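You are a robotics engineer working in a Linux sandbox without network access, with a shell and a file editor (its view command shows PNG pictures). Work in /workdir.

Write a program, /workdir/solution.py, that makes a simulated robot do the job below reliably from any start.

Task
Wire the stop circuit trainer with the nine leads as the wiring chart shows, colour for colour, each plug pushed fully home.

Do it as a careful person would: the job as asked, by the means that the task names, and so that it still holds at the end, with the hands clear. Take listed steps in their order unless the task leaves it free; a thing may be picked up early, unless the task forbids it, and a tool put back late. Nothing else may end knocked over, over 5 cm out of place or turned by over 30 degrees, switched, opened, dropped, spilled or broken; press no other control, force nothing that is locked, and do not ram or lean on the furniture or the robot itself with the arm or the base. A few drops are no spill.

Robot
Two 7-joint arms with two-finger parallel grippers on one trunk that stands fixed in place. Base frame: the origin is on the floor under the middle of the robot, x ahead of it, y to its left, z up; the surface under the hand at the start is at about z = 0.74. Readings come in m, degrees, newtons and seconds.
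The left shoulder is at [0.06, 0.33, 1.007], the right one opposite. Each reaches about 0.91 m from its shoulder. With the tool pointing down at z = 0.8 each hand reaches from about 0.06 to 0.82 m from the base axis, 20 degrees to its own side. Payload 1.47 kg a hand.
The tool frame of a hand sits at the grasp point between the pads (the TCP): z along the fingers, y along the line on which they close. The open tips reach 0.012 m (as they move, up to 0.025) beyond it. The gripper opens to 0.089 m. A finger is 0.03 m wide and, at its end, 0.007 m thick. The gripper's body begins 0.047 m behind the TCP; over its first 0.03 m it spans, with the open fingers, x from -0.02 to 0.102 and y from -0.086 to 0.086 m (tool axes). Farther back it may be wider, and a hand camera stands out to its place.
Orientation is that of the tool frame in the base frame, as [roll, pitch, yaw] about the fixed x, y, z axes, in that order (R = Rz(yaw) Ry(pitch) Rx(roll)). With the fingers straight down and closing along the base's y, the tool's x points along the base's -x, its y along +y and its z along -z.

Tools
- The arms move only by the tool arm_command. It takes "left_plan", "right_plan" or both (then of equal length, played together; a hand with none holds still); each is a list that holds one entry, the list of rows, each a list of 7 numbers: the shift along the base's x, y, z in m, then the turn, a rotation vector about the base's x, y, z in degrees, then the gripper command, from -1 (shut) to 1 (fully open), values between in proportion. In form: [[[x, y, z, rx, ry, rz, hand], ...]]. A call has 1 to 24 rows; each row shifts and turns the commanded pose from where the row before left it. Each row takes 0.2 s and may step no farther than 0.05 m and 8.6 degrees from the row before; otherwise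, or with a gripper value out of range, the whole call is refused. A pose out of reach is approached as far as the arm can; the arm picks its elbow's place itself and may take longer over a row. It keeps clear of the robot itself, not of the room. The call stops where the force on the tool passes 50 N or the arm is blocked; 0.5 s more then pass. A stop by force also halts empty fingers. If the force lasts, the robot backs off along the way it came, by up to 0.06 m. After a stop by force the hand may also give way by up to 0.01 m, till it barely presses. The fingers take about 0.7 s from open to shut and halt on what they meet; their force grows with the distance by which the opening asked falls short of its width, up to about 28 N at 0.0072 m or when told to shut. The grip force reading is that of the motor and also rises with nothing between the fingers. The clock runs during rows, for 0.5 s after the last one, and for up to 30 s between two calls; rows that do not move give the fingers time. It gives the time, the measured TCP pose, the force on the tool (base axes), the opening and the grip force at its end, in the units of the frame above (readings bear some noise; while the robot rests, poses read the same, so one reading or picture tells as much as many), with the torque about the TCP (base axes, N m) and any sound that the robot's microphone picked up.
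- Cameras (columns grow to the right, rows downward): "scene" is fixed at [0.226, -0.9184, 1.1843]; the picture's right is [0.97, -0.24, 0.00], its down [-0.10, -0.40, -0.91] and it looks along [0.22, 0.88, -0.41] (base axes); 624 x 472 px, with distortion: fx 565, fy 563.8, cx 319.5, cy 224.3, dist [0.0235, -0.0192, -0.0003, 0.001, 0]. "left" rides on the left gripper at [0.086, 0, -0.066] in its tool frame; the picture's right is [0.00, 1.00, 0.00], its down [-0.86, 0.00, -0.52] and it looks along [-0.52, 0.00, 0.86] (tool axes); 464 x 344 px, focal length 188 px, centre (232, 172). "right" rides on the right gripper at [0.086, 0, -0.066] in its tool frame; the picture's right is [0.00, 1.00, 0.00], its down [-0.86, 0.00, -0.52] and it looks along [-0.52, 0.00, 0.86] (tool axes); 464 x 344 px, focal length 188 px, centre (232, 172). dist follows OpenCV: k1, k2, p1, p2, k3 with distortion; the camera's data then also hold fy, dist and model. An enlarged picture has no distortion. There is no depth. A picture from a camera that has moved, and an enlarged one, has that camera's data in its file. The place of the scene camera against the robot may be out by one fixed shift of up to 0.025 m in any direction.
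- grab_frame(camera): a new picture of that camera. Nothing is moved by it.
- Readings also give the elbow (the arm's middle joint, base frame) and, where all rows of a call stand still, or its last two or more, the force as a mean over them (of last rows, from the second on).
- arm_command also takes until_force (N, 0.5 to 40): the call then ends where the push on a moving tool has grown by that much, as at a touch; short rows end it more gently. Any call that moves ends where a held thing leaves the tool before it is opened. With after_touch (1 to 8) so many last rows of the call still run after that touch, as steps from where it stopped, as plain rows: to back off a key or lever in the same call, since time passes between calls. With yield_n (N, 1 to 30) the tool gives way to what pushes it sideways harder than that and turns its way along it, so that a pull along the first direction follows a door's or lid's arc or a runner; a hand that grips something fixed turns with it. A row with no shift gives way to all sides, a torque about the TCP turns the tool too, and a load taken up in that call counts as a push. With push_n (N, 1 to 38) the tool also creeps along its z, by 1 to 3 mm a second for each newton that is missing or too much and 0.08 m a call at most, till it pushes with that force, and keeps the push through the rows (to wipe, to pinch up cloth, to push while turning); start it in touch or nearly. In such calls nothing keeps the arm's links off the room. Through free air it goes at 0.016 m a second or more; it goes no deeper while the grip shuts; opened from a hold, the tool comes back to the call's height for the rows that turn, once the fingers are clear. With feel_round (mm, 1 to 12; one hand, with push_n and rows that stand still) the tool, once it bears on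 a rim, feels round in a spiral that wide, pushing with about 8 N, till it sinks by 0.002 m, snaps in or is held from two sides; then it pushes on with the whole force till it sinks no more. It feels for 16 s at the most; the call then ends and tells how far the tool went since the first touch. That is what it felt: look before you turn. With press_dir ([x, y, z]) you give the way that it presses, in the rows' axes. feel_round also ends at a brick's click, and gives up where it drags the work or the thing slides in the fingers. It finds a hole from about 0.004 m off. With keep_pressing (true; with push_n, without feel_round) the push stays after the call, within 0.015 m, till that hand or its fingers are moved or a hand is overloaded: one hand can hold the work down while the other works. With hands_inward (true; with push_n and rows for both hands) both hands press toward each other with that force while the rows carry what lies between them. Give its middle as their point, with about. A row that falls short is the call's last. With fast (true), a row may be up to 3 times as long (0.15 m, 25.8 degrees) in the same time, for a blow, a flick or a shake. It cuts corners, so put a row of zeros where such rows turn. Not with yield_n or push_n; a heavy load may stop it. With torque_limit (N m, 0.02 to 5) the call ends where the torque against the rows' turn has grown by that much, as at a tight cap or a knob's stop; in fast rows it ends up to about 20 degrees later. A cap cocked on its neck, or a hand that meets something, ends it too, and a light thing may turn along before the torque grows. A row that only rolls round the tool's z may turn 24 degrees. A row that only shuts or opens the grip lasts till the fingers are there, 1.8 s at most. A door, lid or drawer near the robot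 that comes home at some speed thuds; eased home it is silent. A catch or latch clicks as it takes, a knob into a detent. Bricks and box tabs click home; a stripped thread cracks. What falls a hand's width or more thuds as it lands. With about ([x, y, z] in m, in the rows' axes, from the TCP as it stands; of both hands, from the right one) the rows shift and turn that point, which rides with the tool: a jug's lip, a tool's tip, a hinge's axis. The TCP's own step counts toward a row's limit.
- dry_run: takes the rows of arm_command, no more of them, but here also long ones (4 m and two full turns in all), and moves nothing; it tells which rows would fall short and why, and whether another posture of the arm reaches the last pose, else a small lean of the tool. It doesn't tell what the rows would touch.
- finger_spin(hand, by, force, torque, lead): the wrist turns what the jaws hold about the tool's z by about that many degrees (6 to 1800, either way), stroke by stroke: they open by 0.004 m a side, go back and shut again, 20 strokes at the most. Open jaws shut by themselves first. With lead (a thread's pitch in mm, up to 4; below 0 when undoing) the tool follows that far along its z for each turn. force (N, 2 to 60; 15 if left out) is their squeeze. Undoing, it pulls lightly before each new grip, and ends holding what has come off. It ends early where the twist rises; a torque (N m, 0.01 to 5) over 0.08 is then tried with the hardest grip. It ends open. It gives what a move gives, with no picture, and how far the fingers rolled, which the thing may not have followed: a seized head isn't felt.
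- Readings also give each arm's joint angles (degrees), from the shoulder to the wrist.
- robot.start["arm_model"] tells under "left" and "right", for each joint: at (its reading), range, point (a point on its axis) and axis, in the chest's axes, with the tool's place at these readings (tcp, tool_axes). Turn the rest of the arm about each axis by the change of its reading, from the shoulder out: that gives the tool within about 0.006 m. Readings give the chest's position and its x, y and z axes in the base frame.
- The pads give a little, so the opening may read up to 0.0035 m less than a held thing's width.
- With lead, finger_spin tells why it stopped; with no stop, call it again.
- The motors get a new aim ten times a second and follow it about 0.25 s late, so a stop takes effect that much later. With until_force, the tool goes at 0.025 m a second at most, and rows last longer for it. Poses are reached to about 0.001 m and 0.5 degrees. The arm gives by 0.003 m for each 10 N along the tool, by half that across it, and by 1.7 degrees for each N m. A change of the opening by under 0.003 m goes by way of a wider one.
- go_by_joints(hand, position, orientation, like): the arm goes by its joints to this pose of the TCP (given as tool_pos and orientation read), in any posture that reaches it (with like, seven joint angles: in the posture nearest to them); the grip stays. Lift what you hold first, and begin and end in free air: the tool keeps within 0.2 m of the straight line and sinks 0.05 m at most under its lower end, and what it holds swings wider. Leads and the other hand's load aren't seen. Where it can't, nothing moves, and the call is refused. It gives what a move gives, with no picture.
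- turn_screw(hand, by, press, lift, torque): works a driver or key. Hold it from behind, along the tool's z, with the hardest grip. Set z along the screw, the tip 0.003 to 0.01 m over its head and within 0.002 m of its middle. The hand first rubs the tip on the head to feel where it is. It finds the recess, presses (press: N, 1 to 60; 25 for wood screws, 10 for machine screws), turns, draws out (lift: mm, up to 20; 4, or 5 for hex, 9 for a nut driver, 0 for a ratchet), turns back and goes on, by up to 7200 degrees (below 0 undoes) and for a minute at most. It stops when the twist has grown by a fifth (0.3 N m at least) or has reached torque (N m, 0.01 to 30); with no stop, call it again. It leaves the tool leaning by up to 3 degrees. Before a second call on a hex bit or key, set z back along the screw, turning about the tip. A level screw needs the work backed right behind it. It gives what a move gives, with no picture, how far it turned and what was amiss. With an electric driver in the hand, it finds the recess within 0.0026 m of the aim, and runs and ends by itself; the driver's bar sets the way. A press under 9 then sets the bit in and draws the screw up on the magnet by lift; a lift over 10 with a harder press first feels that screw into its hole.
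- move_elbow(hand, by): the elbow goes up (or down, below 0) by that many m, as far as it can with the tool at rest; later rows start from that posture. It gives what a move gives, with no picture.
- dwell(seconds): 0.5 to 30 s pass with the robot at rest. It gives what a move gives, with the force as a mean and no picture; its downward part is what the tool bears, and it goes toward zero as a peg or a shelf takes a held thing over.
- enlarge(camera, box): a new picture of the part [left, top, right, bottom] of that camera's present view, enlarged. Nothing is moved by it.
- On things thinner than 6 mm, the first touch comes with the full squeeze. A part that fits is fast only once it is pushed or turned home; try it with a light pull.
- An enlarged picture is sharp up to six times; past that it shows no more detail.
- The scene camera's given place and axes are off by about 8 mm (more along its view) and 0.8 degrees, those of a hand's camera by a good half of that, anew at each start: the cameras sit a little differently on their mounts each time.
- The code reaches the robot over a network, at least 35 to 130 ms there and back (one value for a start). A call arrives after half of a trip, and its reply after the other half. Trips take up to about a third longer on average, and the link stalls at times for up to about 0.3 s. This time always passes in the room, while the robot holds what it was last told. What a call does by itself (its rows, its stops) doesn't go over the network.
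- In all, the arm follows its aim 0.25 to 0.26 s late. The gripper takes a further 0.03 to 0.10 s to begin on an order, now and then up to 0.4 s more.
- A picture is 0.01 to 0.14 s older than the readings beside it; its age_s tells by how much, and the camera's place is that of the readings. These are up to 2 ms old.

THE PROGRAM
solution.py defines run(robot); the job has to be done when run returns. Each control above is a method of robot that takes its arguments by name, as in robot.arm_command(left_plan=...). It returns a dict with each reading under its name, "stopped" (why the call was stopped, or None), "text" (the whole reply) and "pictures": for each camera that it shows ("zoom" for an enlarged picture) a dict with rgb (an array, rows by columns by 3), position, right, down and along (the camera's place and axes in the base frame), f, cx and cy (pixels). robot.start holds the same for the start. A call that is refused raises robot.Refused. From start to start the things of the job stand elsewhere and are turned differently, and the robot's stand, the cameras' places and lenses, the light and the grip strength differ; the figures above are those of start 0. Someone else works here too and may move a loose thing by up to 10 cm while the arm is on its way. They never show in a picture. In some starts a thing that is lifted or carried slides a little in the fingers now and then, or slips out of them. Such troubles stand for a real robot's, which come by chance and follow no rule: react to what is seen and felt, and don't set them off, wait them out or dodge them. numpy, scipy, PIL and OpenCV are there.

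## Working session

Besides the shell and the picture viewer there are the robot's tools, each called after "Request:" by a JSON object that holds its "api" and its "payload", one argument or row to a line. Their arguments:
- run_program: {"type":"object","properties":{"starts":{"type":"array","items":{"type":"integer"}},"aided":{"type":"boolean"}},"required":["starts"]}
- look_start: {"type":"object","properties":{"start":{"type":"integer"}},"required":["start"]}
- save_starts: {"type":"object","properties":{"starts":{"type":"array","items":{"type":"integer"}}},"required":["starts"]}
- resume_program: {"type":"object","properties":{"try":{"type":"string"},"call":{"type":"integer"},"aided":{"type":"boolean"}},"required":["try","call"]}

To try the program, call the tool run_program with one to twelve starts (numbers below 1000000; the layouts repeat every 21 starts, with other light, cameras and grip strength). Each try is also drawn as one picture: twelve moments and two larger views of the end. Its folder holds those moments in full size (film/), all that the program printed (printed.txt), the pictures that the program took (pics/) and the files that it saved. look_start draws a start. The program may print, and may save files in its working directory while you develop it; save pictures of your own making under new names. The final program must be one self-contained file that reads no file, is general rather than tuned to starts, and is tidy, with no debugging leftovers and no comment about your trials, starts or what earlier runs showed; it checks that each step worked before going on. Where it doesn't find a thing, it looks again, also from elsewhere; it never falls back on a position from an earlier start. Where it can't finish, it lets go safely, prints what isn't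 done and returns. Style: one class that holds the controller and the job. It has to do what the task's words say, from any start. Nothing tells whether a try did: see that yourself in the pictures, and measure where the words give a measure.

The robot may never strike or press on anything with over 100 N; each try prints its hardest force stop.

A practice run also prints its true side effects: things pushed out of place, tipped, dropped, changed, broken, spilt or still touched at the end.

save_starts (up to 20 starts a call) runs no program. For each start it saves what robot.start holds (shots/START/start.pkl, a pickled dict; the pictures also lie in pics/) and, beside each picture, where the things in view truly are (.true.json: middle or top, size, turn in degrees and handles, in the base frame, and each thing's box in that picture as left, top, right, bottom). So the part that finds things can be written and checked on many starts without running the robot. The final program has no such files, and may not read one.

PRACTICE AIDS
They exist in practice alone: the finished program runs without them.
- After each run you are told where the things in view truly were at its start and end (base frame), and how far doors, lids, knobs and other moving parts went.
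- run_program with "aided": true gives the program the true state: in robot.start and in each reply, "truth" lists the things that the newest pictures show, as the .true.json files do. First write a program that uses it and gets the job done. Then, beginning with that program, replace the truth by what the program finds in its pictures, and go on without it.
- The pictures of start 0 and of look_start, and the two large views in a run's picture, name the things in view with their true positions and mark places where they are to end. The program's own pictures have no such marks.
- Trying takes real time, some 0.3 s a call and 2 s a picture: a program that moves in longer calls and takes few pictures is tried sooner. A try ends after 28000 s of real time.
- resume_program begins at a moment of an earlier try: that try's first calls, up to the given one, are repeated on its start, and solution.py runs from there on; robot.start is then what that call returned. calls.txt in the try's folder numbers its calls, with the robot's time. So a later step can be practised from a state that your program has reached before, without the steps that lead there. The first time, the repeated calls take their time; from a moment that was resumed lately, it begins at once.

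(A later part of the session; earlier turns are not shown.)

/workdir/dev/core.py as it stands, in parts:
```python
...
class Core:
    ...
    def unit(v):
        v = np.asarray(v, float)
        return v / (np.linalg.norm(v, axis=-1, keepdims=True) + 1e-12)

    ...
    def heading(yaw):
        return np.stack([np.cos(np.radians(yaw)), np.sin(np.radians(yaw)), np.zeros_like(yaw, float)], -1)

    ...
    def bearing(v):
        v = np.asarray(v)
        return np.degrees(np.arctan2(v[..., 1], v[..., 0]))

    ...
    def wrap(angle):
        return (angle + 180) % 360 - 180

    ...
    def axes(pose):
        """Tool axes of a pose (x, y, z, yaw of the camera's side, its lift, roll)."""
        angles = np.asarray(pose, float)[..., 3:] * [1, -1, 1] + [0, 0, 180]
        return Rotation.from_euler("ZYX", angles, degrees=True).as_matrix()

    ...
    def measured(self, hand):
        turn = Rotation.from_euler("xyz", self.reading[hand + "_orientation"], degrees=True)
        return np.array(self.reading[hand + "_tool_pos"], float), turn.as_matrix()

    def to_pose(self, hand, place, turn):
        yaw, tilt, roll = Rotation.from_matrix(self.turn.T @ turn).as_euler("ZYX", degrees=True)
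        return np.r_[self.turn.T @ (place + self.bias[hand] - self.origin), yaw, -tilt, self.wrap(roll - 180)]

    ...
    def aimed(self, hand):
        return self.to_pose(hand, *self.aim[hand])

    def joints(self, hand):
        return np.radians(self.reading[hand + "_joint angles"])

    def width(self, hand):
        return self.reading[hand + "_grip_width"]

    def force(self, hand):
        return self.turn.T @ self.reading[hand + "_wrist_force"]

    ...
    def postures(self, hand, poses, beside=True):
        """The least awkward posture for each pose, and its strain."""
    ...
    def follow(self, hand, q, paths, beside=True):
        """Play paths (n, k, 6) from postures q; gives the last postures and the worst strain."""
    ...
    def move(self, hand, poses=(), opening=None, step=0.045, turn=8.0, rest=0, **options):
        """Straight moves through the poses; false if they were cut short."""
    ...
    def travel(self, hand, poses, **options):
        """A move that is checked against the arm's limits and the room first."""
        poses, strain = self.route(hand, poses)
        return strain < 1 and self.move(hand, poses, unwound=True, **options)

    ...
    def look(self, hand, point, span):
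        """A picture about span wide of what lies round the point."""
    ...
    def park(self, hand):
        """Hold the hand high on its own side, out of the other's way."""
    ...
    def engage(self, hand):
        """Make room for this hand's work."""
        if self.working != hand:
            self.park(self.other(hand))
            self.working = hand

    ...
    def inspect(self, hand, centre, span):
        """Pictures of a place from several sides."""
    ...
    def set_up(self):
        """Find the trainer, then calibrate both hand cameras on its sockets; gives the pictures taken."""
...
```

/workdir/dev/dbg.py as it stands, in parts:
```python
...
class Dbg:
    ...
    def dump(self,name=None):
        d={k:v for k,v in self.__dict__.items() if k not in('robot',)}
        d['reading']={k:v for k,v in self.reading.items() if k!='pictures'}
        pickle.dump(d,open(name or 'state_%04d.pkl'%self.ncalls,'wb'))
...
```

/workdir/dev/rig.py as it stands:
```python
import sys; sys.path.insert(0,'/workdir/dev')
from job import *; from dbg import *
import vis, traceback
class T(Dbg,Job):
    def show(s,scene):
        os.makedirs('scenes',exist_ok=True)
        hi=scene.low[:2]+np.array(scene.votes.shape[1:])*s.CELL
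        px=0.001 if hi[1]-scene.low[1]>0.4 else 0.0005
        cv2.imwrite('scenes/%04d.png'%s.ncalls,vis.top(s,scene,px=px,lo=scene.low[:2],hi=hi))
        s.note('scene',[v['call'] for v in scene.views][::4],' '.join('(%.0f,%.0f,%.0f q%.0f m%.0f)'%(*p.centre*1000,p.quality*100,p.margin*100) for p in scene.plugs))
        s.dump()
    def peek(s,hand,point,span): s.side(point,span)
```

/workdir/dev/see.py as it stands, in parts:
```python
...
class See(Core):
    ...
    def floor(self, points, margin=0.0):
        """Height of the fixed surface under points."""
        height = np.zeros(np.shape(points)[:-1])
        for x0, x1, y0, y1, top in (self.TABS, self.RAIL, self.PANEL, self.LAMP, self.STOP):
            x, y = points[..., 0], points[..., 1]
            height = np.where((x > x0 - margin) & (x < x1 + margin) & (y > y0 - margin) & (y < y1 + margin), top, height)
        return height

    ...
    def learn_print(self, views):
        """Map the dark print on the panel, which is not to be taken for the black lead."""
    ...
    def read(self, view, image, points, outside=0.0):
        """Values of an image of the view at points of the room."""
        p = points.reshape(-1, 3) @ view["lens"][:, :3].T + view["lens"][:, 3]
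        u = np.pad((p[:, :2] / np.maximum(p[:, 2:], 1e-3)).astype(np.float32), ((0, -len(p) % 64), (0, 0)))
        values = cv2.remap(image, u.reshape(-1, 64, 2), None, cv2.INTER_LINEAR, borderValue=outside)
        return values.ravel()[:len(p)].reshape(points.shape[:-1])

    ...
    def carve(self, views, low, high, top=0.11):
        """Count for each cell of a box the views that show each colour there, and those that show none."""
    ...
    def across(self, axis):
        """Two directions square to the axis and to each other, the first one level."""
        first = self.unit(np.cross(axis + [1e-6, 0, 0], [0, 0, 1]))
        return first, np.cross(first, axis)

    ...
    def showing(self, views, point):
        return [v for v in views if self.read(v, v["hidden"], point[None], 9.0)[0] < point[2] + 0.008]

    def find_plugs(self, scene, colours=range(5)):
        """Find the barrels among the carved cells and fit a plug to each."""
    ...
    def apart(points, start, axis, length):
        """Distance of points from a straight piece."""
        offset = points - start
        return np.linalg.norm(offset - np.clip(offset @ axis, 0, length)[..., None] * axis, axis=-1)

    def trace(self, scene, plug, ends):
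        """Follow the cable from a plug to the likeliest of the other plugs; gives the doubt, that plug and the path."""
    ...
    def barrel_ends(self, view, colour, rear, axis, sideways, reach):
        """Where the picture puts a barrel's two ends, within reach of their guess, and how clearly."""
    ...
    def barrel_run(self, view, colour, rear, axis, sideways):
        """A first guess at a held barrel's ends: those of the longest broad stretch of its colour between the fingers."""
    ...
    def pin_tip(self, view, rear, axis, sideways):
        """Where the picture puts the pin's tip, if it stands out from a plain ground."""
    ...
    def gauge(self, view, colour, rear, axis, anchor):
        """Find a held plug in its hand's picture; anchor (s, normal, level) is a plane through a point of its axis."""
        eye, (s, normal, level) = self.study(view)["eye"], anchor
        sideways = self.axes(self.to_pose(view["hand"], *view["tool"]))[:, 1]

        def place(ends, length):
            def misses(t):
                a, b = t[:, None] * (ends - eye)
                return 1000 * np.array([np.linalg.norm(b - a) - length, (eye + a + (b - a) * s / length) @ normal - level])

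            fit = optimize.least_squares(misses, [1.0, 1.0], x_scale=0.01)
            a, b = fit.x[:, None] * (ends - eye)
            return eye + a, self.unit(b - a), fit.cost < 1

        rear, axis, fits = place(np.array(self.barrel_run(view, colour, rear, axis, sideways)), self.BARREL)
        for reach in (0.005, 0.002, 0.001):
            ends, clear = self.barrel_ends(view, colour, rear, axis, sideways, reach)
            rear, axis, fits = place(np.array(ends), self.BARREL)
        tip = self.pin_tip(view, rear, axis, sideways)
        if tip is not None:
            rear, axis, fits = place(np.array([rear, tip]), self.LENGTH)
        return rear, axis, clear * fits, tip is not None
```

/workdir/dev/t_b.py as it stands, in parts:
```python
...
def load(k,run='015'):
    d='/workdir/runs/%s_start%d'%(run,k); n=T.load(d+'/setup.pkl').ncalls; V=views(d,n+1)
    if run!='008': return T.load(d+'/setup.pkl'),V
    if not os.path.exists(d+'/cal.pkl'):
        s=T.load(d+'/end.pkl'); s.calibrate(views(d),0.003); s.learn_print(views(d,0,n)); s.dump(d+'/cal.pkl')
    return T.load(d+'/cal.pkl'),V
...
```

View /workdir/pics/a.png

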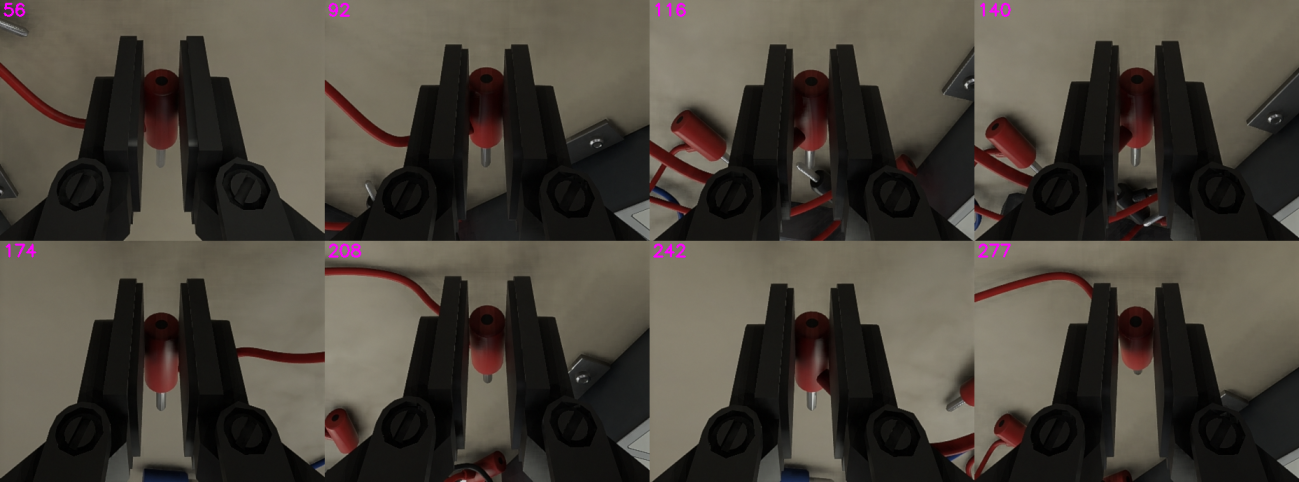

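```bash
cd /workdir
python - <<'E'
p='/workdir/dev/see.py'; t=open(p).read()
old=t[t.index("        rear, axis, fits = place(np.array(self.barrel_run("):t.index("        tip = self.pin_tip(view")]
new='''        found = []
        for ends in ([rear, rear + self.BARREL * axis], self.barrel_run(view, colour, rear, axis, sideways)):
            for reach in (0.005, 0.002, 0.001):
                ends, clear = self.barrel_ends(view, colour, *place(np.array(ends), self.BARREL)[:2], sideways, reach)
            found.append((clear, *place(np.array(ends), self.BARREL)))
        clear, rear, axis, fits = max(found, key=lambda f: f[0] * f[3])
'''
t=t.replace(old,new)
open(p,'w').write(t)
E
cat > dev/job.py <<'E'
from see import *


class Job(See):
    WIRING = (("green", "D", "H"), ("green", "C", "G"), ("yellow", "B", "F"), ("yellow", "A", "E"),
              ("black", "P", "OUT"), ("blue", "R", "N"), ("blue", "M", "V-"), ("red", "K", "IN"), ("red", "J", "V+"))
    UP = np.array([0.0, 0.0, 1.0])
    ZONES = (-0.33, -0.03, 0.27)
    HOVER = 0.16
    TILT, PIVOT, LAST = 52, 0.005, 81
    TRIES = 90

    def start(self):
        self.seated, self.failures, self.spot = {}, [], None

    # ------------------------------------------------------------ looking round

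    def nearest_hand(self, point):
        """The hand that sees a place best; the working one unless the other is much nearer."""
        far = {h: np.linalg.norm((self.arms[h]["point"][0] - point)[:2]) for h in self.HANDS}
        return min(self.HANDS, key=lambda h: max(far[h], 0.5) - 0.09 * (h == self.working))

    def survey(self, colours, centres):
        """A coarse model of the leads round some places of the bench."""
        views, centres = [], np.array(centres)
        for centre in sorted(centres, key=lambda c: c[1], reverse=self.working == "left"):
            views += self.inspect(self.nearest_hand(centre), centre, 0.58)
        return self.model_of(views, colours, centres.min(0) - 0.29, centres.max(0) + 0.29)

    def close_up(self, hand, colour, point, span=0.2):
        """A fine model of what lies round a point."""
        views = self.inspect(hand, point, span)
        return self.model_of(views, [colour], point - 0.42 * span, point + 0.42 * span)

    def model_of(self, views, colours, low, high):
        scene = self.carve(views, low, high)
        scene.plugs = [p for p in self.find_plugs(scene, colours) if not self.socket_of(p.centre)]
        scene.all = np.vstack(scene.points)
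        scene.colours = np.concatenate([np.full(len(p), k) for k, p in enumerate(scene.points)])
        self.show(scene)
        return scene

    def socket_of(self, point):
        return next((n for n in self.seated if np.linalg.norm(point - self.sockets[n] - 0.015 * self.UP) < 0.014), None)

    def burial(self, scene, colour, path):
        """About how many cables of other colours lie across a cable's path."""
        theirs, own = scene.all[scene.colours != colour], scene.points[colour]
        path = np.linspace(path[:-1], path[1:], 2, endpoint=False).swapaxes(0, 1).reshape(-1, 3)
        columns = (cKDTree(p[:, :2]).query_ball_point(path[:, :2], r) for p, r in ((theirs, 0.002), (own, 0.005)))
        over = np.zeros(len(path))
        for k, (above, below) in enumerate(zip(*columns)):
            heights = own[below, 2][np.abs(own[below, 2] - path[k, 2]) < 0.008]
            if len(above) >= 4:
                over[k] = np.clip((theirs[above, 2].mean() - np.mean([path[k, 2], *heights])) / 0.003, 0, 1)
        runs, n = ndimage.label(ndimage.binary_closing(over > 0, np.ones(3)))
        return sum(min(1.0, over[runs == k + 1].sum() / 1.5) for k in range(n))

    # ------------------------------------------------------------ grips

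    def solid(self, points, margin=0.0):
        """Height of what is fixed under points, with the plugs that are in their sockets."""
        height = self.floor(points, margin)
        for name in self.seated:
            near = np.linalg.norm((points - self.sockets[name])[..., :2], axis=-1) < 0.007 + margin
            height = np.where(near, self.FACE + self.BARREL + 0.003, height)
        return height

    def lowest_tips(self, pose, opening, margin=0.0015):
        """How low the finger tips can come at this pose without touching what is fixed."""
        u, v = np.mgrid[-0.015:0.0151:0.005, -1:1.01:0.125].reshape(2, -1)
        shapes = [(np.c_[u, v * (opening / 2 + thick)], rise) for thick, rise in ((0.007, 0), (0.01, 0.004), (0.013, 0.008), (0.045, 0.036))]
        shapes.append((np.mgrid[-0.02:0.103:0.01, -0.086:0.087:0.01].reshape(2, -1).T, 0.069))
        points, rises = np.vstack([p for p, _ in shapes]), np.concatenate([np.full(len(p), rise) for p, rise in shapes])
        return (self.solid(pose[:3] + points @ self.axes(pose)[:, :2].T, margin) - rises).max()

    def crowding(self, points, pose, opening, between):
        """About how many millimetres of cable are in the fingers' way; between weighs what lies between them."""
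        u, v, h = ((points - pose[:3]) @ self.axes(pose) * [1, 1, -1] + [0, 0, self.TIPS]).T
        v = np.abs(v) - opening / 2
        weight = np.select([(v < -0.001) & (h > 0), (v < 0.0075) & (h > 0), (v < 0.0135) & (h > 1.3 * (v - 0.007)) & (h > 0),
                            (v < 0.03) & (h > 0.036)], [between, 1, 0.4, 0.05])
        weight = weight * np.clip((0.017 - np.abs(u)) / 0.003, 0, 1) * np.where(h > 0.02, 0.4, 1)
        return weight.sum() / 5

    def mistrust(self, point):
        """A cost for taking hold where that has failed lately."""
        return 7 * sum(np.linalg.norm(point - p) < 0.015 for p in self.failures[-12:])

    def plug_grips(self, scene, plug):
        """Ways to take a plug by its rear with the fingers pointing down."""
        near = np.linalg.norm((scene.all - plug.rear)[:, :2], axis=1) < 0.05
        points, own = scene.all[near], scene.colours[near] == plug.colour
        raised = points - np.outer(np.clip(points[:, 2] - plug.centre[2], -0.006, 0.012), self.UP) * 0.7
        outlet = plug.rear + self.OUTLET * plug.axis
        itself = (self.apart(raised, plug.rear, plug.axis, self.BARREL) < np.where(own, 0.0092, 0.0075)) | \
            own & (self.apart(raised, outlet, plug.outlet, 0.016) < 0.0055)
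        points, grips = points[~itself], []
        if plug.axis[2] < -0.94:
            ways = [(plug.rear + 0.006 * plug.axis, self.bearing(plug.outlet) + turn, 0.018, plug.rear[2] - 0.013, 0.005, cost)
                    for turn, cost in ((90, 0), (-90, 0), (60, 1), (120, 1), (-60, 1), (-120, 1), (180, 4), (0, 4))]
        elif plug.axis[2] < 0.3:
            level, side = self.unit(plug.axis * [1, 1, 0]), self.across(plug.axis)[0]
            steep = np.clip(-plug.axis[2] / 0.7, 0, 1)
            middle = plug.rear + 0.0075 * plug.axis
            ways = [(middle - 0.0075 * level + shift * side, self.bearing(-plug.axis), opening, middle[2] - 0.003 - 0.002 * steep, 0.001,
                     (0.019 - opening) * 500 + abs(shift) * 800 + 10 * max(0, plug.axis[2]))
                    for opening, shift in ((0.019, 0), (0.016, 0), (0.016, 0.001), (0.016, -0.001))]
        else:
            ways = []
        for point, yaw, opening, wanted, spare, cost in ways:
            pose = np.r_[point[:2], 0, yaw, 0, 0]
            tips = max(wanted, self.lowest_tips(pose, opening) + 0.0003)
            pose[2] = tips + self.TIPS
            if tips < wanted + spare:
                cost += self.crowding(points, pose, opening, 0.7) + self.mistrust(plug.centre) + 10 * max(0, 0.2 - plug.margin)
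                grips.append(Record(pose=pose, opening=opening, plug=plug, colour=plug.colour, point=plug.centre, cost=cost))
        return grips

    def cable_grips(self, scene, colour, marks):
        """Ways to take a cable at marks: a point, the way on from its plug, and the length back to that plug."""
        grips = []
        for mark, way, slack in marks:
            near = np.linalg.norm((scene.all - mark)[:, :2], axis=1) < 0.04
            points, own = scene.all[near], scene.colours[near] == colour
            piece = points[own & (np.linalg.norm((points - mark) * [1, 1, 0.7], axis=1) < 0.006)]
            if len(piece) < 4 or abs(way[2]) > 0.7:
                continue
            point = piece.mean(0)
            point -= (point - mark) @ way * way
            offset = points - point - np.outer((points - point) @ way, way)
            itself = own & (np.linalg.norm(offset * [1, 1, 0.5], axis=1) < 0.0045)
            for opening in (0.016, 0.011):
                pose = np.r_[point[:2], 0, self.bearing(way), 0, 0]
                lowest = self.lowest_tips(pose, opening) + 0.0004
                tips = max(point[2] - 0.006, lowest)
                pose[2] = tips + self.TIPS
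                if tips < point[2] - 0.0025 or tips < self.floor(point) + 0.0005:
                    cost = self.crowding(points[~itself], pose, opening, np.where(own[~itself], 0.4, 1)) + self.mistrust(point)
                    cost += 300 * (0.016 - opening) + 1.5 * (tips == lowest) + 3 * abs(way[2]) + 45 * abs(slack - 0.04)
                    grips += [Record(pose=pose + [0, 0, 0, turn, 0, 0], opening=opening, plug=None, colour=colour, point=point,
                                     mark=(mark, way, slack), turn=turn, cost=cost) for turn in (0, 180)]
        return grips

    def marks_on(self, path, backward=False):
        """Marks along a traced cable, for a plug at its start or at its end."""
        marks = []
        for k in range(3, len(path) - 3, 2):
            way, length = self.unit(path[k + 2] - path[k - 2]), 0.012 + 0.005 * k
            mark = (path[k], -way, self.LEAD - length) if backward else (path[k], way, length)
            marks += [mark] * (0.025 < mark[2] < 0.27)
        return marks

    def loose_marks(self, scene, colour, known):
        """Marks on stretches of cable of the colour that lie apart from the known paths."""
        points, marks = scene.points[colour], []
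        if len(points):
            tree = cKDTree(points)
            _, first = np.unique(np.round(points / 0.02), axis=0, return_index=True)
            for point in points[first][cKDTree(np.vstack([[9, 9, 9], *known])).query(points[first])[0] > 0.02]:
                piece = points[tree.query_ball_point(point, 0.018)]
                if len(piece) > 25:
                    sizes, ways = np.linalg.eigh(np.cov(piece.T))
                    marks += [(piece.mean(0), ways[:, 2], 0.19)] * bool(sizes[2] > 8 * sizes[1])
        return marks

    def best_grip(self, grips, socket):
        """The best of the grips with the hand for it; a plug's hand has to reach the socket too."""
        grips, found = sorted(grips, key=lambda g: g.cost)[:24], []
        for hand in self.HANDS if grips else ():
            q, strain = self.postures(hand, np.array([g.pose for g in grips]), False)
            for grip, posture, s in zip(grips, q, strain):
                there = self.service[hand, socket]
                if s < 0.9 and (there < 0.9 or not grip.plug):
                    cost = grip.cost + 3 * s + 2 * min(there, 1.5) + 0.5 * (hand != self.working)
                    found.append(Record(**{**vars(grip), "cost": cost}, hand=hand, posture=posture, socket=socket))
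        return min(found, key=lambda g: g.cost, default=None)

    def rate_hands(self):
        """How awkward each socket is for each hand."""
        self.service = {
            (hand, name): self.postures(hand, np.array([np.r_[place[:2], z, yaw, 0, 0] for yaw in (90, -90) for z in (0.09, 0.2)]), False)[1].max()
            for hand in self.HANDS for name, place in self.sockets.items()}

    def refine(self, guess):
        """Look closely at what a grip is to take; gives the best grip there, or None."""
        scene = self.close_up(guess.hand, guess.colour, guess.point)
        if guess.plug:
            plugs = [p for p in scene.plugs if np.linalg.norm(p.centre - guess.point) < 0.014 and p.quality > 0.55]
            grips = [g for p in sorted(plugs, key=lambda p: -p.quality)[:1] for g in self.plug_grips(scene, p)]
        else:
            grips = self.cable_grips(scene, guess.colour, [m for m in guess.marks if np.linalg.norm(m[0] - guess.point) < 0.045])
        grip = self.best_grip(grips, guess.socket)
        self.note("refined", self.told(grip))
        return grip

    def descend(self, hand, grip):
        """Bring the open fingers down round the thing; false if something stops them."""
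        lifted = lambda z: grip.pose + np.r_[z * self.UP, 0, 0, 0]
        self.engage(hand)
        if not self.reach(hand, lifted(self.HOVER - grip.pose[2]), grip.posture):
            return False
        self.move(hand, opening=grip.opening)
        if self.move(hand, lifted(0.045), step=0.03, rest=1) and self.move(hand, lifted(0.003), step=0.004, until_force=3):
            for share in (0.8, 0.7):
                miss = grip.pose[:3] - self.pose(hand)[:3]
                if np.abs(miss).max() > 0.0005 and not self.reading["stopped"]:
                    self.move(hand, self.aimed(hand) + np.r_[miss * (share, share, 1), 0, 0, 0], step=0.0015, until_force=3)
        self.note("descended", self.pose(hand) - grip.pose, self.force(hand), bool(self.reading["stopped"]))
        return self.pose(hand)[2] - grip.pose[2] < (0.0012 if grip.plug else 0.003)

    def take(self, hand, grip):
        """Take hold of a plug or a cable and lift it a little; gives how it is held, or None."""
        plug, held = grip.plug, Record(colour=grip.colour, widths=(0.0105, 0.0135) if grip.plug else (0.0012, 0.0048))
        if self.descend(hand, grip):
            self.move(hand, opening=0.0)
            self.note("closed", self.width(hand))
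            if plug:
                pose = self.pose(hand)
                held.rear, held.outlet = (plug.rear - pose[:3]) @ self.axes(pose) * [1, 0, 1], plug.outlet @ self.axes(pose)
                held.axis = self.unit(plug.axis @ self.axes(pose) * [1, 0, 1])
                held.anchor = self.PIVOT, self.UP, (held.rear + self.PIVOT * held.axis)[2]
            if self.holding(hand, held) and self.rise(hand, 0.03, step=0.005, until_force=12) and self.holding(hand, held):
                return held
            self.note("not taken", self.width(hand), self.force(hand), self.reading["stopped"])
        self.let_go(hand, max(grip.opening, self.width(hand) + 0.005))
        return None

    def let_go(self, hand, opening=0.024):
        """Open the fingers and draw them up."""
        self.move(hand, opening=opening)
        self.rise(hand, 0.035, step=0.01)
        self.rise(hand, max(0, self.HOVER - self.pose(hand)[2]), step=0.03, opening=0.05)

    def rise(self, hand, by, **options):
        return self.move(hand, self.aimed(hand) + np.r_[by * self.UP, 0, 0, 0], **options)

    def holding(self, hand, held):
        return held.widths[0] < self.width(hand) < held.widths[1]

    # ------------------------------------------------------------ turning a plug upright

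    def stations(self, scene, near):
        """Places on the panel's walls where a pin can bear, the best first."""
        x0, x1, y0, y1, _ = self.PANEL
        places = [((x, y, 0), yaw) for y in np.arange(y0 + 0.02, y1 - 0.01, 0.02) for x, yaw in ((x1, 0), (x0, 180))]
        places += [((x, y, 0), yaw) for x in np.arange(x0 + 0.02, x1 - 0.01, 0.02) for y, yaw in ((y1, 90), (y0, -90))]
        points, found = scene.all[scene.all[:, 2] > 0.012], []
        for place, yaw in places:
            out = self.heading(yaw)
            u, v, z = ((points - place) @ np.array([out, np.cross(self.UP, out), self.UP]).T).T
            swept = (np.abs(v) < 0.022) & (u < 0.065) & (z > 0.012 + 0.45 * u.clip(0) - 1.2 * u.clip(None, 0)) | \
                (np.abs(v) < 0.09) & (u > -0.14) & (u < 0.1) & (z > 0.085)
            far = max(np.linalg.norm((place + 0.03 * out - p)[:2]) for p in near)
            seen = len(self.showing(scene.views, place + 0.01 * out + 0.02 * self.UP))
            cost = swept.sum() / 15 + 10 * far + 150 * max(0, far - 0.26) + 2 * max(0, 3 - seen) + (1, 0, 3)[abs(yaw) // 90]
            cost += 3 * (self.floor(place - 0.03 * out, 0.02) > 0.045)
            found.append(Record(place=np.array(place), yaw=yaw, cost=cost))
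        return sorted(found, key=lambda s: s.cost)

    def pivot_path(self, held, station):
        """Poses that bear the pin on a wall and swing the hand over it till the plug hangs along the fingers."""
        pitch, out = np.degrees(np.arctan2(held.axis[2], -held.axis[0])), self.heading(station.yaw)
        first, poses = np.clip(self.TILT - pitch, 0, 55), []
        for turned in np.linspace(pitch, self.LAST, 10):
            slope = np.radians(min(first + turned, 84 + turned / 15))
            pose = np.r_[0, 0, 0, station.yaw, np.degrees(slope) - turned, 0]
            tip = station.place + 0.0019 * out + (0.02 + 0.004 * turned / 90) * self.UP
            lever = (self.LENGTH - self.PIVOT) * (np.cos(slope) * out + np.sin(slope) * self.UP)
            pose[:3] = tip + lever - self.axes(pose) @ (held.rear + self.PIVOT * held.axis)
            poses.append(pose)
        clear = poses[0] + np.r_[0.007 * out, 0, 0, 0]
        return np.array([np.r_[clear[:2], self.HOVER, clear[3:]], clear] + poses)

    def upright(self, held):
        return -0.38 < held.axis[0] < 0.3 and held.axis[2] > 0.9

    @staticmethod
    def swing(held, axis):
        """Note that the held plug has turned between the pads."""
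        angle = np.arctan2(axis[0], axis[2]) - np.arctan2(held.axis[0], held.axis[2])
        held.axis, held.outlet = axis, Rotation.from_rotvec([0, angle, 0]).apply(held.outlet)

    def pivot(self, hand, held, station):
        """Turn the held plug in the fingers; the hand is over the station."""
        path = self.pivot_path(held, station)
        self.move(hand, path[1] + np.r_[0.03 * self.UP, 0, 0, 0], step=0.03)
        done = self.move(hand, path[1], step=0.005, until_force=4) and self.move(hand, path[2:], step=0.004, until_force=14)
        pose = self.pose(hand)
        self.note("pivoted", done, self.force(hand), self.width(hand))
        if done:
            out, turn = self.heading(station.yaw), self.axes(pose)
            held.anchor = 0.044, out @ turn, out @ (station.place - pose[:3]) + 0.0019
            axis = self.heading(180 - self.LAST)[[0, 2, 1]]
            held.rear = held.rear + self.PIVOT * (held.axis - axis)
            self.swing(held, axis)
        self.move(hand, self.aimed(hand) + np.r_[0.003 * self.heading(station.yaw) + 0.03 * self.UP, 0, 0, 0], step=0.015)
        self.rise(hand, self.HOVER - self.pose(hand)[2], step=0.025)
        return done and self.holding(hand, held)

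    # ------------------------------------------------------------ plugging in

    def carry_pose(self, held, tip, yaw):
        """The pose that holds the plug upright with its tip at a point."""
        pose = np.r_[0, 0, 0, yaw, np.degrees(np.arctan2(-held.axis[0], held.axis[2])), 0]
        pose[:3] = tip - self.axes(pose) @ (held.rear + self.LENGTH * held.axis)
        return pose

    def check_hold(self, hand, held, view=None):
        """Look how the plug sits in the fingers; false if it isn't seen there."""
        view = view or self.look(hand, self.point_of(hand, held, 0.018), 0.115)
        pose = self.to_pose(hand, *view["tool"])
        place, turn, (s, normal, level) = pose[:3], self.axes(pose), held.anchor
        anchor = s, turn @ normal, turn @ normal @ place + level
        rear, axis, clear, tip = self.gauge(view, held.colour, place + turn @ held.rear, turn @ held.axis, anchor)
        self.note("hold", ((rear - place) @ turn * 1000).round(1), "angle", np.degrees(np.arcsin((axis @ turn)[:2])).round(1),
                  "tip", ((rear + self.LENGTH * axis - place) @ turn * 1000).round(1), round(clear, 2), tip)
        if clear < 0.35:
            return False
        held.rear, held.view = (rear - place) @ turn, view
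        self.swing(held, axis @ turn)
        return True

    def plain_spot(self, scene, held, socket, yaw):
        """A pose near the socket at which the hand's camera sees the plug against the bare panel."""
        pose = self.carry_pose(held, self.sockets[socket] + 0.045 * self.UP, yaw)
        points = pose[:3] + (held.rear + np.array([-0.008, 0.034, 0.044, 0.052])[:, None] * held.axis) @ self.axes(pose).T
        eye = pose[:3] + self.axes(pose) @ self.EYE
        behind = eye + (points - eye) * ((self.FACE - eye[2]) / (points[:, 2:] - eye[2]))
        busy = self.print.copy()
        cells = lambda p: tuple(np.moveaxis(np.clip((p[..., :2] - self.PANEL[:4:2]) * 2000, 0, (399, 839)).astype(int), -1, 0))
        busy[cells(scene.all[scene.all[:, 2] > self.FACE])] = 1
        busy[[0, -1]] = busy[:, [0, -1]] = 1
        for name in self.seated:
            busy[cells(self.sockets[name] + np.linspace(0, 0.6, 20)[:, None] * (behind[2] - points[2]))] = 1
        room = cv2.distanceTransform(1 - busy, cv2.DIST_L2, 3) / 2000
        shifts = np.mgrid[-0.07:0.0701:0.0025, -0.07:0.0701:0.0025, 0:1].reshape(3, -1).T
        score = room[cells(behind + shifts[:, None])].clip(0, 0.011) @ [1 if held.colour == 4 else 0.3, 1, 1, 1]
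        return pose + np.r_[shifts[np.argmax(score - 0.03 * np.linalg.norm(shifts, axis=1))], 0, 0, 0]

    def point_of(self, hand, held, s=See.LENGTH):
        """Where a point of the held plug's axis is; the tip, unless told otherwise."""
        pose = self.pose(hand)
        return pose[:3] + self.axes(pose) @ (held.rear + s * held.axis)

    def trim(self, hand, held, tip):
        """Bring the pin's tip to a point by small steps, as the arm's joints stick a little."""
        for k in range(4):
            miss = tip - self.point_of(hand, held)
            if np.linalg.norm(miss[:2]) < 0.0005 + 0.0001 * k and abs(miss[2]) < 0.001:
                break
            self.move(hand, self.aimed(hand) + np.r_[miss * (0.7 if k else 1), 0, 0, 0], step=0.004)

    def insert(self, hand, held, socket, yaw, scene):
        """Feel the pin's height on the socket's rim, then push it in; true once it is well in."""
        place = self.sockets[socket]
        self.move(hand, self.plain_spot(scene, held, socket, yaw), step=0.03, rest=2)
        if not self.holding(hand, held) or not self.check_hold(hand, held) or not self.upright(held):
            return False
        rim = place - 0.006 * self.axes(self.pose(hand))[:, 1] * np.sign(held.outlet[1] + 1e-6)
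        self.move(hand, [self.carry_pose(held, rim + z * self.UP, yaw) for z in (0.04, 0.009)], step=0.02, rest=1)
        self.move(hand, self.carry_pose(held, rim - 0.009 * self.UP, yaw), step=0.0013, until_force=2)
        if not self.reading["stopped"]:
            return False
        pose = self.pose(hand)
        self.note("touch", self.point_of(hand, held) - rim, self.force(hand))
        held.anchor = self.LENGTH, self.axes(pose)[2], self.FACE - pose[2]
        if not self.check_hold(hand, held, held.view):
            return False
        for dx, dy in ((0, 0), (0, 0), (0.0015, 0), (-0.0015, 0), (0, 0.0015), (0, -0.0015)):
            aim = place + self.axes(pose)[:, :2] @ (dx, dy) * [1, 1, 0]
            self.move(hand, [self.aimed(hand) + np.r_[0.004 * self.UP, 0, 0, 0]] + [self.carry_pose(held, aim + z * self.UP, yaw) for z in (0.005, 0.003)], step=0.004)
            self.trim(hand, held, aim + 0.0018 * self.UP)
            self.note("trimmed", self.point_of(hand, held) - place)
            self.rise(hand, -0.009, step=0.0013, until_force=3.5)
            self.note("entered", self.point_of(hand, held) - place, self.force(hand))
            if not self.holding(hand, held):
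                return False
            if self.FACE - self.point_of(hand, held)[2] > 0.0035:
                self.move(hand, self.carry_pose(held, aim - 0.021 * self.UP, yaw), step=0.002, until_force=8)
                self.note("pushed", self.point_of(hand, held) - place, self.force(hand))
                return self.FACE - self.point_of(hand, held)[2] > 0.008
        return False

    def press_home(self, hand, socket, yaw):
        """Press on the plug with shut fingers; gives how far it then stands proud."""
        top = np.r_[self.sockets[socket] + (self.BARREL + self.TIPS) * self.UP, yaw, 0, 0]
        lifted = lambda z: top + np.r_[z * self.UP, 0, 0, 0]
        self.move(hand, lifted(0.02), step=0.02)
        self.move(hand, opening=0.0)
        self.move(hand, lifted(-0.004), step=0.003, until_force=4)
        proud = -1
        if self.reading["stopped"]:
            self.move(hand, rest=9, push_n=22)
            self.note("pressed", self.pose(hand) - top, self.force(hand))
            self.move(hand, lifted(0.012), rest=1)
            self.aim[hand] = self.measured(hand)
            self.move(hand, lifted(0.005), step=0.004)
            self.move(hand, lifted(-0.004), step=0.001, until_force=2)
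            proud = self.pose(hand)[2] - top[2] if self.reading["stopped"] else -1
        self.note("proud", socket, proud)
        self.move(hand, lifted(0.02))
        return proud

    # ------------------------------------------------------------ carrying

    def bare_places(self, scene, hand):
        """Places on the table with a cost for laying a plug there."""
        spots = np.mgrid[-0.11:0.24:0.01, -0.55:0.45:0.01, 0:1].reshape(3, -1).T
        spots = spots[self.solid(spots, 0.03) == 0]
        seen = sum(self.read(v, v["hidden"], spots, 9.0) < 0.005 for v in scene.views)
        room = cKDTree(np.vstack([scene.all[:, :2], np.full((12, 2), 9)])).query(spots[:, :2], 12)[0][:, -1].clip(0, 0.09)
        walls = sum(self.solid(spots, margin) > 0.01 for margin in (0.04, 0.05, 0.06, 0.07, 0.08))
        reach = np.linalg.norm((spots - self.arms[hand]["point"][0])[:, :2], axis=1)
        cost = -100 * room + 0.8 * walls + 3 * (seen < 2) + 60 * (-0.07 - spots[:, 0]).clip(0)
        return spots, cost + 60 * (reach - 0.55).clip(0) + 60 * (0.27 - reach).clip(0)

    def landing_spot(self, scene, hand, socket):
        """A bare place on the table for a lead's free plug, within the lead's reach of the socket."""
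        spots, cost = self.bare_places(scene, hand)
        far = np.linalg.norm((spots - self.sockets[socket])[:, :2], axis=1)
        return spots[np.argmin(cost + 5 * far + 150 * (far - 0.27).clip(0))]

    def socket_yaws(self, held):
        """Yaws of the hand at the socket, the best first: the cable is to leave toward the near edge."""
        turn = np.degrees(np.arctan2(held.outlet[1], held.outlet[0]))
        return [180 + turn + d for d in (0, 20, -20, 40, -40, 60, -60, 90, -90)]

    def lift_free(self, hand, spot):
        """Lift the held lead till it hangs free over the spot."""
        here, shoulder, paths = self.aimed(hand), self.arms[hand]["point"][0], []
        away = (here[:3] - shoulder) * [1, 1, 0]
        for top, far in ((0.54, 0.6), (0.54, 0.5), (0.5, 0.55), (0.5, 0.42)):
            above = shoulder + self.unit(away) * np.clip(np.linalg.norm(away), 0.3, far)
            for tilt, turn in ((0, 0), (30, 0), (55, 0), (30, 40), (30, -40)):
                first = self.wrap(self.bearing(away) + turn - here[3])
                for yaw in here[3] + np.array([first, first - 360 * np.sign(first)]):
                    end = yaw + self.wrap(self.bearing(spot - shoulder) - self.bearing(away))
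                    paths.append([here, np.r_[here[:2], 0.14, here[3:]], np.r_[above[:2], top, yaw, tilt, 0], np.r_[spot[:2], top, end, tilt, 0]])
        strain = self.follow(hand, np.tile(self.joints(hand), (len(paths), 1)), np.array(paths))[1]
        path = paths[int(np.argmin(strain.clip(0.7) + 0.003 * np.arange(len(paths))))]
        self.note("lift", strain.min(), np.round(path[2], 2))
        return strain.min() < 1 and self.move(hand, path[1:3], until_force=5, unwound=True) and self.move(hand, path[3], step=0.02, rest=4)

    def swing_to(self, hand, options, high, **guard):
        """Go to the first of the options (lists of poses) that the arm can follow, turning the hand at a high place."""
        here = self.aimed(hand)
        for k, poses in enumerate(options):
            poses = np.array(poses, float)
            poses[:, 3] += here[3] + self.wrap(poses[0, 3] - here[3]) - poses[0, 3]
            for whole in (0, -360 * np.sign(poses[0, 3] - here[3])):
                poses[:, 3] += whole
                turn = abs(poses[0, 3] - here[3])
                way = [np.r_[high, (here[3] + poses[0, 3]) / 2, 0, 0]] * bool(turn > 60) + [poses[0]]
                if turn < 320 and self.follow(hand, self.joints(hand)[None], np.array([[here, *way, *poses[1:]]]))[1][0] < 0.97:
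                    return k if self.move(hand, way, step=0.02, unwound=True, **guard) else None
        self.note("no swing", here, np.degrees(self.joints(hand)).round())
        return None

    def put_down(self, hand, held, spot):
        """Lay what is held on the table, at the spot if the arm gets there, and let go."""
        self.note("put down", self.width(hand))
        if self.holding(hand, held):
            self.rise(hand, max(0, self.HOVER - self.pose(hand)[2]), step=0.02, until_force=5)
            yaws = self.aimed(hand)[3] + np.array([0, 45, -45, 90, -90, 135, -135, 180])
            if spot is not None:
                self.swing_to(hand, ([np.r_[spot[:2], z, yaw, 0, 0] for z in (0.13, 0.03)] for yaw in yaws), np.r_[spot[:2], 0.25])
            here = self.aimed(hand)
            low = np.r_[here[:2], self.lowest_tips(here, 0.03, 0.005) + self.TIPS + 0.005, here[3], 0, 0]
            if self.travel(hand, low + np.r_[0.06 * self.UP, 0, 0, 0], step=0.02):
                self.move(hand, low, step=0.004, until_force=2)
        self.let_go(hand, 0.03)
        return False

    def lay_out(self, grip, scene, tether):
        """Take a lead by its cable and lay its plug on a bare place."""
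        hand, slack = grip.hand, grip.mark[2]
        held = self.take(hand, grip)
        if held is None:
            return False
        self.spot = spot = self.landing_spot(scene, hand, grip.socket if tether is None else tether.socket)
        if tether:
            tail = tether.rear * [1, 1, 0]
            free = self.rise(hand, max(0, self.HOVER - 0.03 - self.pose(hand)[2]), until_force=5)
        else:
            spots, cost = self.bare_places(scene, hand)
            tail = spots[np.argmin(cost + 60 * np.abs(np.linalg.norm(spots - spot, axis=1) - 0.24))]
            free = self.lift_free(hand, tail) and self.rise(hand, self.LEAD - slack - self.pose(hand)[2], step=0.015)
        self.note("lay out", free, spot, tail, self.width(hand))
        if not free or not self.holding(hand, held):
            return self.put_down(hand, held, None)
        way = self.unit(spot - tail)
        high, low = spot - 0.03 * way + (slack + 0.08) * self.UP, spot - 0.85 * slack * way
        low[2] = self.solid(low, 0.03) + 0.05
        options = [[np.r_[high, yaw, 0, 0], np.r_[low, yaw, 0, 0]] for yaw in self.bearing(-way) + grip.turn + np.array([0, 40, -40, 80, -80, 120, -120])]
        k = self.swing_to(hand, options, (self.aimed(hand)[:3] + high) / 2, **({"until_force": 5} if tether else {}))
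        if k is not None:
            self.move(hand, options[k][1], step=0.005, until_force=3)
        here = self.aimed(hand)
        self.move(hand, np.r_[here[:2], self.lowest_tips(here, 0.02, 0.005) + self.TIPS + 0.006, here[3:]], step=0.005, until_force=2)
        self.let_go(hand)
        self.peek(hand, spot, 0.6)
        return k is not None

    def plug_in(self, grip, scene, tether):
        """Take a plug, turn it upright and put it into its socket."""
        hand, socket, place = grip.hand, grip.socket, self.sockets[grip.socket]
        held = self.take(hand, grip)
        if held is None:
            return False
        self.check_hold(hand, held)
        if tether:
            anchor, self.spot = tether.rear, self.landing_spot(scene, hand, tether.socket)
            free = self.rise(hand, self.HOVER - self.pose(hand)[2], until_force=5)
        else:
            anchor = self.spot = self.landing_spot(scene, hand, socket)
            free = self.lift_free(hand, self.spot)
            self.peek(hand, self.pose(hand)[:3] - 0.25 * self.UP, 0.8)
            free = free and self.rise(hand, 0.40 - self.pose(hand)[2], step=0.015)
        self.note("spot", self.spot, free, self.width(hand))
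        if not free or not self.holding(hand, held):
            return self.put_down(hand, held, None)
        high = np.r_[anchor[:2] + 0.3 * (place - anchor)[:2], 0.24 if tether else 0.3]
        if not self.upright(held):
            stations = self.stations(scene, (anchor, place))[:14]
            k = self.swing_to(hand, (self.pivot_path(held, s)[[0, 1, 6, 11]] for s in stations), high)
            self.note("station", k, k is not None and stations[k])
            if k is None or not self.holding(hand, held) or not self.pivot(hand, held, stations[k]):
                return self.put_down(hand, held, self.spot)
        yaws = self.socket_yaws(held)
        k = self.swing_to(hand, ([self.carry_pose(held, place + z * self.UP, yaw) for z in (0.08, 0)] for yaw in yaws), high - 0.04 * self.UP)
        self.note("yaw", k)
        if k is None or not self.insert(hand, held, socket, yaws[k], scene):
            self.peek(hand, place, 0.2)
            return self.put_down(hand, held, self.spot)
        outlet = self.unit(self.axes(self.pose(hand)) @ held.outlet * [1, 1, 0])
        self.move(hand, opening=0.02)
        self.rise(hand, 0.025, step=0.01)
        proud = self.press_home(hand, socket, yaws[k])
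        if proud > -0.003:
            self.seated[socket] = Record(colour=grip.colour, rear=place + self.BARREL * self.UP, axis=-self.UP, outlet=outlet,
                                         socket=socket, home=proud < 0.001)
        self.rise(hand, self.HOVER + 0.02 - self.pose(hand)[2], opening=self.SPAN)
        self.peek(hand, place, 0.5)
        return socket in self.seated

    # ------------------------------------------------------------ the job

    def choices(self, scene, plug, marks, socket, extra):
        """The best grip on a plug and the best on its cable, with an extra cost."""
        direct = plug and self.best_grip(self.plug_grips(scene, plug), socket)
        cable = self.best_grip(self.cable_grips(scene, self.colour_of(socket), marks), socket)
        found = [(extra + more, g) for more, g in ((0, direct), (6, cable)) if g]
        for more, grip in found:
            grip.marks, grip.extra = marks, more
        return [g for _, g in found]

    def colour_of(self, socket):
        return next(self.COLOURS.index(lead[0]) for lead in self.WIRING if socket in lead[1:])

    def attempt(self, grips, scene, tether):
        """Go through the most promising grips till one is borne out by a close look, and use it."""
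        grips = sorted(grips, key=lambda g: g.cost + g.extra)
        self.note("choices", *[self.told(g) for g in grips[:5]])
        for k, guess in enumerate(grips[:4]):
            grip = self.refine(guess)
            rival = min([g.cost + g.extra for g in grips[k + 1:4]] + [np.inf])
            if grip and grip.cost < (12 if grip.plug else 30) and (grip.cost < guess.cost + 3 or grip.cost + guess.extra < rival + 3):
                done = self.plug_in(grip, scene, tether) if grip.plug else self.lay_out(grip, scene, tether)
                self.note("RESULT", "plug" if grip.plug else "cable", grip.socket, done)
                self.failures += [] if done else [grip.point]
                return
            self.failures.append(guess.point)

    def disorder(self, lead):
        """How much a lead's cable would lie in the way of the sockets still empty."""
        empty = np.array([p for n, p in self.sockets.items() if n not in self.seated and n not in lead[1:]] or [[9, 9, 9]])
        return sum((np.exp(-((empty[:, 1] - y) / 0.06) ** 2) * (empty[:, 0] < x - 0.01)).sum() for x, y, _ in map(self.sockets.get, lead[1:]))

    def begin_lead(self, leads):
        """Choose among the leads still to do the one that comes best, and work on its first plug."""
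        leads = list({lead[0]: lead for lead in leads[::-1]}.values())
        least = min(map(self.disorder, leads))
        leads = [lead for lead in leads if self.disorder(lead) < least + 3]
        scene = self.survey([self.colour_of(lead[1]) for lead in leads], [(0.06, y, 0) for y in self.ZONES])
        grips = []
        for lead in leads:
            colour, extra = self.colour_of(lead[1]), 4 * (self.disorder(lead) - least)
            plugs = [p for p in scene.plugs if p.colour == colour and p.quality > 0.5]
            for plug in plugs:
                doubt, partner, path = self.trace(scene, plug, [p for p in plugs if p is not plug])
                buried = self.burial(scene, colour, path)
                stuck = partner is not None and partner.axis[2] < -0.94
                self.note("lead", lead, plug.centre.round(3), "doubt %.0f buried %.1f" % (doubt, buried), partner and partner.centre.round(3))
                grips += self.choices(scene, plug, self.marks_on(path), lead[1], extra + 5 * buried + 9 * stuck + 12 * max(0, 0.75 - plug.quality))
            fixed = [self.trace(scene, p, [q for q in self.seated.values() if q is not p])[2] for p in self.seated.values() if p.colour == colour]
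            grips += self.choices(scene, None, self.loose_marks(scene, colour, fixed), lead[1], extra + 15)
        self.attempt(grips, scene, None)

    def finish_lead(self, tether, socket):
        """Work on the loose plug of the lead whose other plug is in."""
        scene = self.survey([tether.colour], [np.r_[-0.02, (self.sockets[tether.socket][1] + self.spot[1]) / 2, 0]])
        doubt, plug, path = self.trace(scene, tether, scene.plugs)
        self.note("partner", doubt, plug and plug.centre, self.spot)
        marks = self.marks_on(self.trace(scene, plug, [tether])[2]) if plug else self.marks_on(path, True)
        self.attempt(self.choices(scene, plug, marks, socket, 0), scene, tether)

    def wire(self):
        for _ in range(self.TRIES):
            self.note("=====", list(self.seated))
            half = [(a, b) for _, *ends in self.WIRING for a, b in (ends, ends[::-1]) if a in self.seated and b not in self.seated]
            leads = [lead for lead in self.WIRING if lead[1] not in self.seated and lead[2] not in self.seated]
            if half:
                self.finish_lead(self.seated[half[0][0]], half[0][1])
            elif leads:
                self.begin_lead(leads)
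            else:
                break

    def run(self):
        self.start()
        self.learn_print(self.set_up())
        self.rate_hands()
        self.wire()
        for hand in self.HANDS:
            self.park(hand)

    def show(self, scene):
        pass

    def peek(self, hand, point, span):
        pass

    def told(self, g):
        return g and "<%s %s %s %s %s c%.1f+%.1f>" % (
            self.COLOURS[g.colour], "plug" if g.plug else "cable%.0f" % (1000 * g.mark[2]), g.socket, g.hand, (g.point * 1000).round().astype(int), g.cost, getattr(g, "extra", 0))
E
cat > solution.py <<'E'
import sys; sys.path.insert(0,'/workdir/dev')
from rig import *
def run(robot):
    s=T(robot); s.TRIES=5
    try: s.run()
    except Exception: s.note(traceback.format_exc())
    s.dump('end.pkl')
E
cat > dev/t_h.py <<'E'
# offline: begin_lead on a stored survey
from rig import *
import t_b,sys
class O(T):
    def note(s,*a): print(*a)
    def show(s,sc): pass
    def survey(s,colours,centres): return s.model_of(s.V,colours,np.array([-1,-1]),np.array([1,1]))
    def attempt(s,grips,scene,tether):
        print(*[s.told(g) for g in sorted(grips,key=lambda g:g.cost+g.extra)[:6]],sep='\n'); s.sc=scene
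for k in map(int,sys.argv[2:]):
    s,V=t_b.load(k,sys.argv[1]); s.__class__=O; s.V=V; s.start(); t=time.time(); s.rate_hands(); print(k,{n:(round(s.service['left',n],1),round(s.service['right',n],1)) for n in 'DHEKRP'})
    s.begin_lead(list(s.WIRING)); print(time.time()-t)
    cv2.imwrite('/workdir/pics/a.png',vis.top(s,s.sc))
E
cd dev; python t_h.py 015 4 1 2>&1 | sed 's/np.float64//g'
```

```text
4 {'D': ((0.6), (0.4)), 'H': ((0.0), (0.8)), 'E': ((0.0), (0.0)), 'K': ((0.0), (0.0)), 'R': ((0.6), (0.0)), 'P': ((0.6), (0.1))}
lead ('blue', 'R', 'N') [-0.039 -0.398  0.007] doubt 46 buried 1.0 None
lead ('blue', 'R', 'N') [ 0.036 -0.272  0.006] doubt 6 buried 2.7 [ 0.071 -0.398  0.006]
lead ('blue', 'R', 'N') [ 0.055 -0.452  0.006] doubt 8 buried 3.8 [ 0.036 -0.272  0.006]
lead ('blue', 'R', 'N') [ 0.071 -0.398  0.006] doubt 6 buried 2.7 [ 0.036 -0.272  0.006]
lead ('green', 'D', 'H') [0.066 0.063 0.007] doubt 6 buried 1.0 [ 0.056 -0.036  0.035]
lead ('green', 'D', 'H') [0.088 0.171 0.006] doubt 35 buried 1.6 None
lead ('green', 'D', 'H') [ 0.056 -0.036  0.035] doubt 6 buried 1.0 [0.066 0.063 0.007]
lead ('green', 'D', 'H') [0.095 0.005 0.039] doubt 43 buried 3.3 None
<green plug D right [ 56 -36  35] c1.5+5.7>
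<blue cable57 R left [ -62 -420   20] c5.2+13.9>
<green cable137 D right [156  52  16] c7.5+11.7>
<green cable157 D right [112  58  27] c10.6+14.2>
<green plug D right [95  5 39] c7.4+18.2>
<blue cable107 R right [ -39 -314    4] c5.4+21.0>
15.398535251617432
1 {'D': ((0.0), (0.1)), 'H': ((0.0), (0.0)), 'E': ((0.0), (0.1)), 'K': ((0.5), (0.0)), 'R': ((0.0), (0.0)), 'P': ((0.0), (0.0))}
lead ('blue', 'R', 'N') [-0.053 -0.34   0.006] doubt 46 buried 0.9 None
lead ('blue', 'R', 'N') [ 0.081 -0.022  0.006] doubt 68 buried 4.0 None
lead ('blue', 'R', 'N') [0.074 0.093 0.006] doubt 74 buried 5.0 None
lead ('blue', 'R', 'N') [-0.038 -0.379  0.006] doubt 44 buried 0.0 None
lead ('black', 'P', 'OUT') [ 0.059 -0.073  0.006] doubt 23 buried 8.0 None
lead ('green', 'D', 'H') [0.069 0.303 0.005] doubt 16 buried 4.0 [0.159 0.36  0.005]
lead ('green', 'D', 'H') [ 0.071 -0.105  0.006] doubt 46 buried 2.0 None
lead ('green', 'D', 'H') [0.159 0.36  0.005] doubt 27 buried 3.2 None
lead ('green', 'D', 'H') [0.11  0.04  0.039] doubt 14 buried 2.0 [ 0.071 -0.105  0.006]
<blue cable37 R right [ -70 -398    4] c1.7+8.2>
<blue plug R right [ -38 -379    6] c9.0+2.2>
<green plug D left [110  40  39] c1.5+10.0>
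<blue plug R right [ -53 -340    6] c8.9+6.6>
<blue cable87 R right [ -95 -293    4] c3.9+12.6>
<green cable37 D left [147  39  28] c1.5+16.0>
18.193186044692993
```

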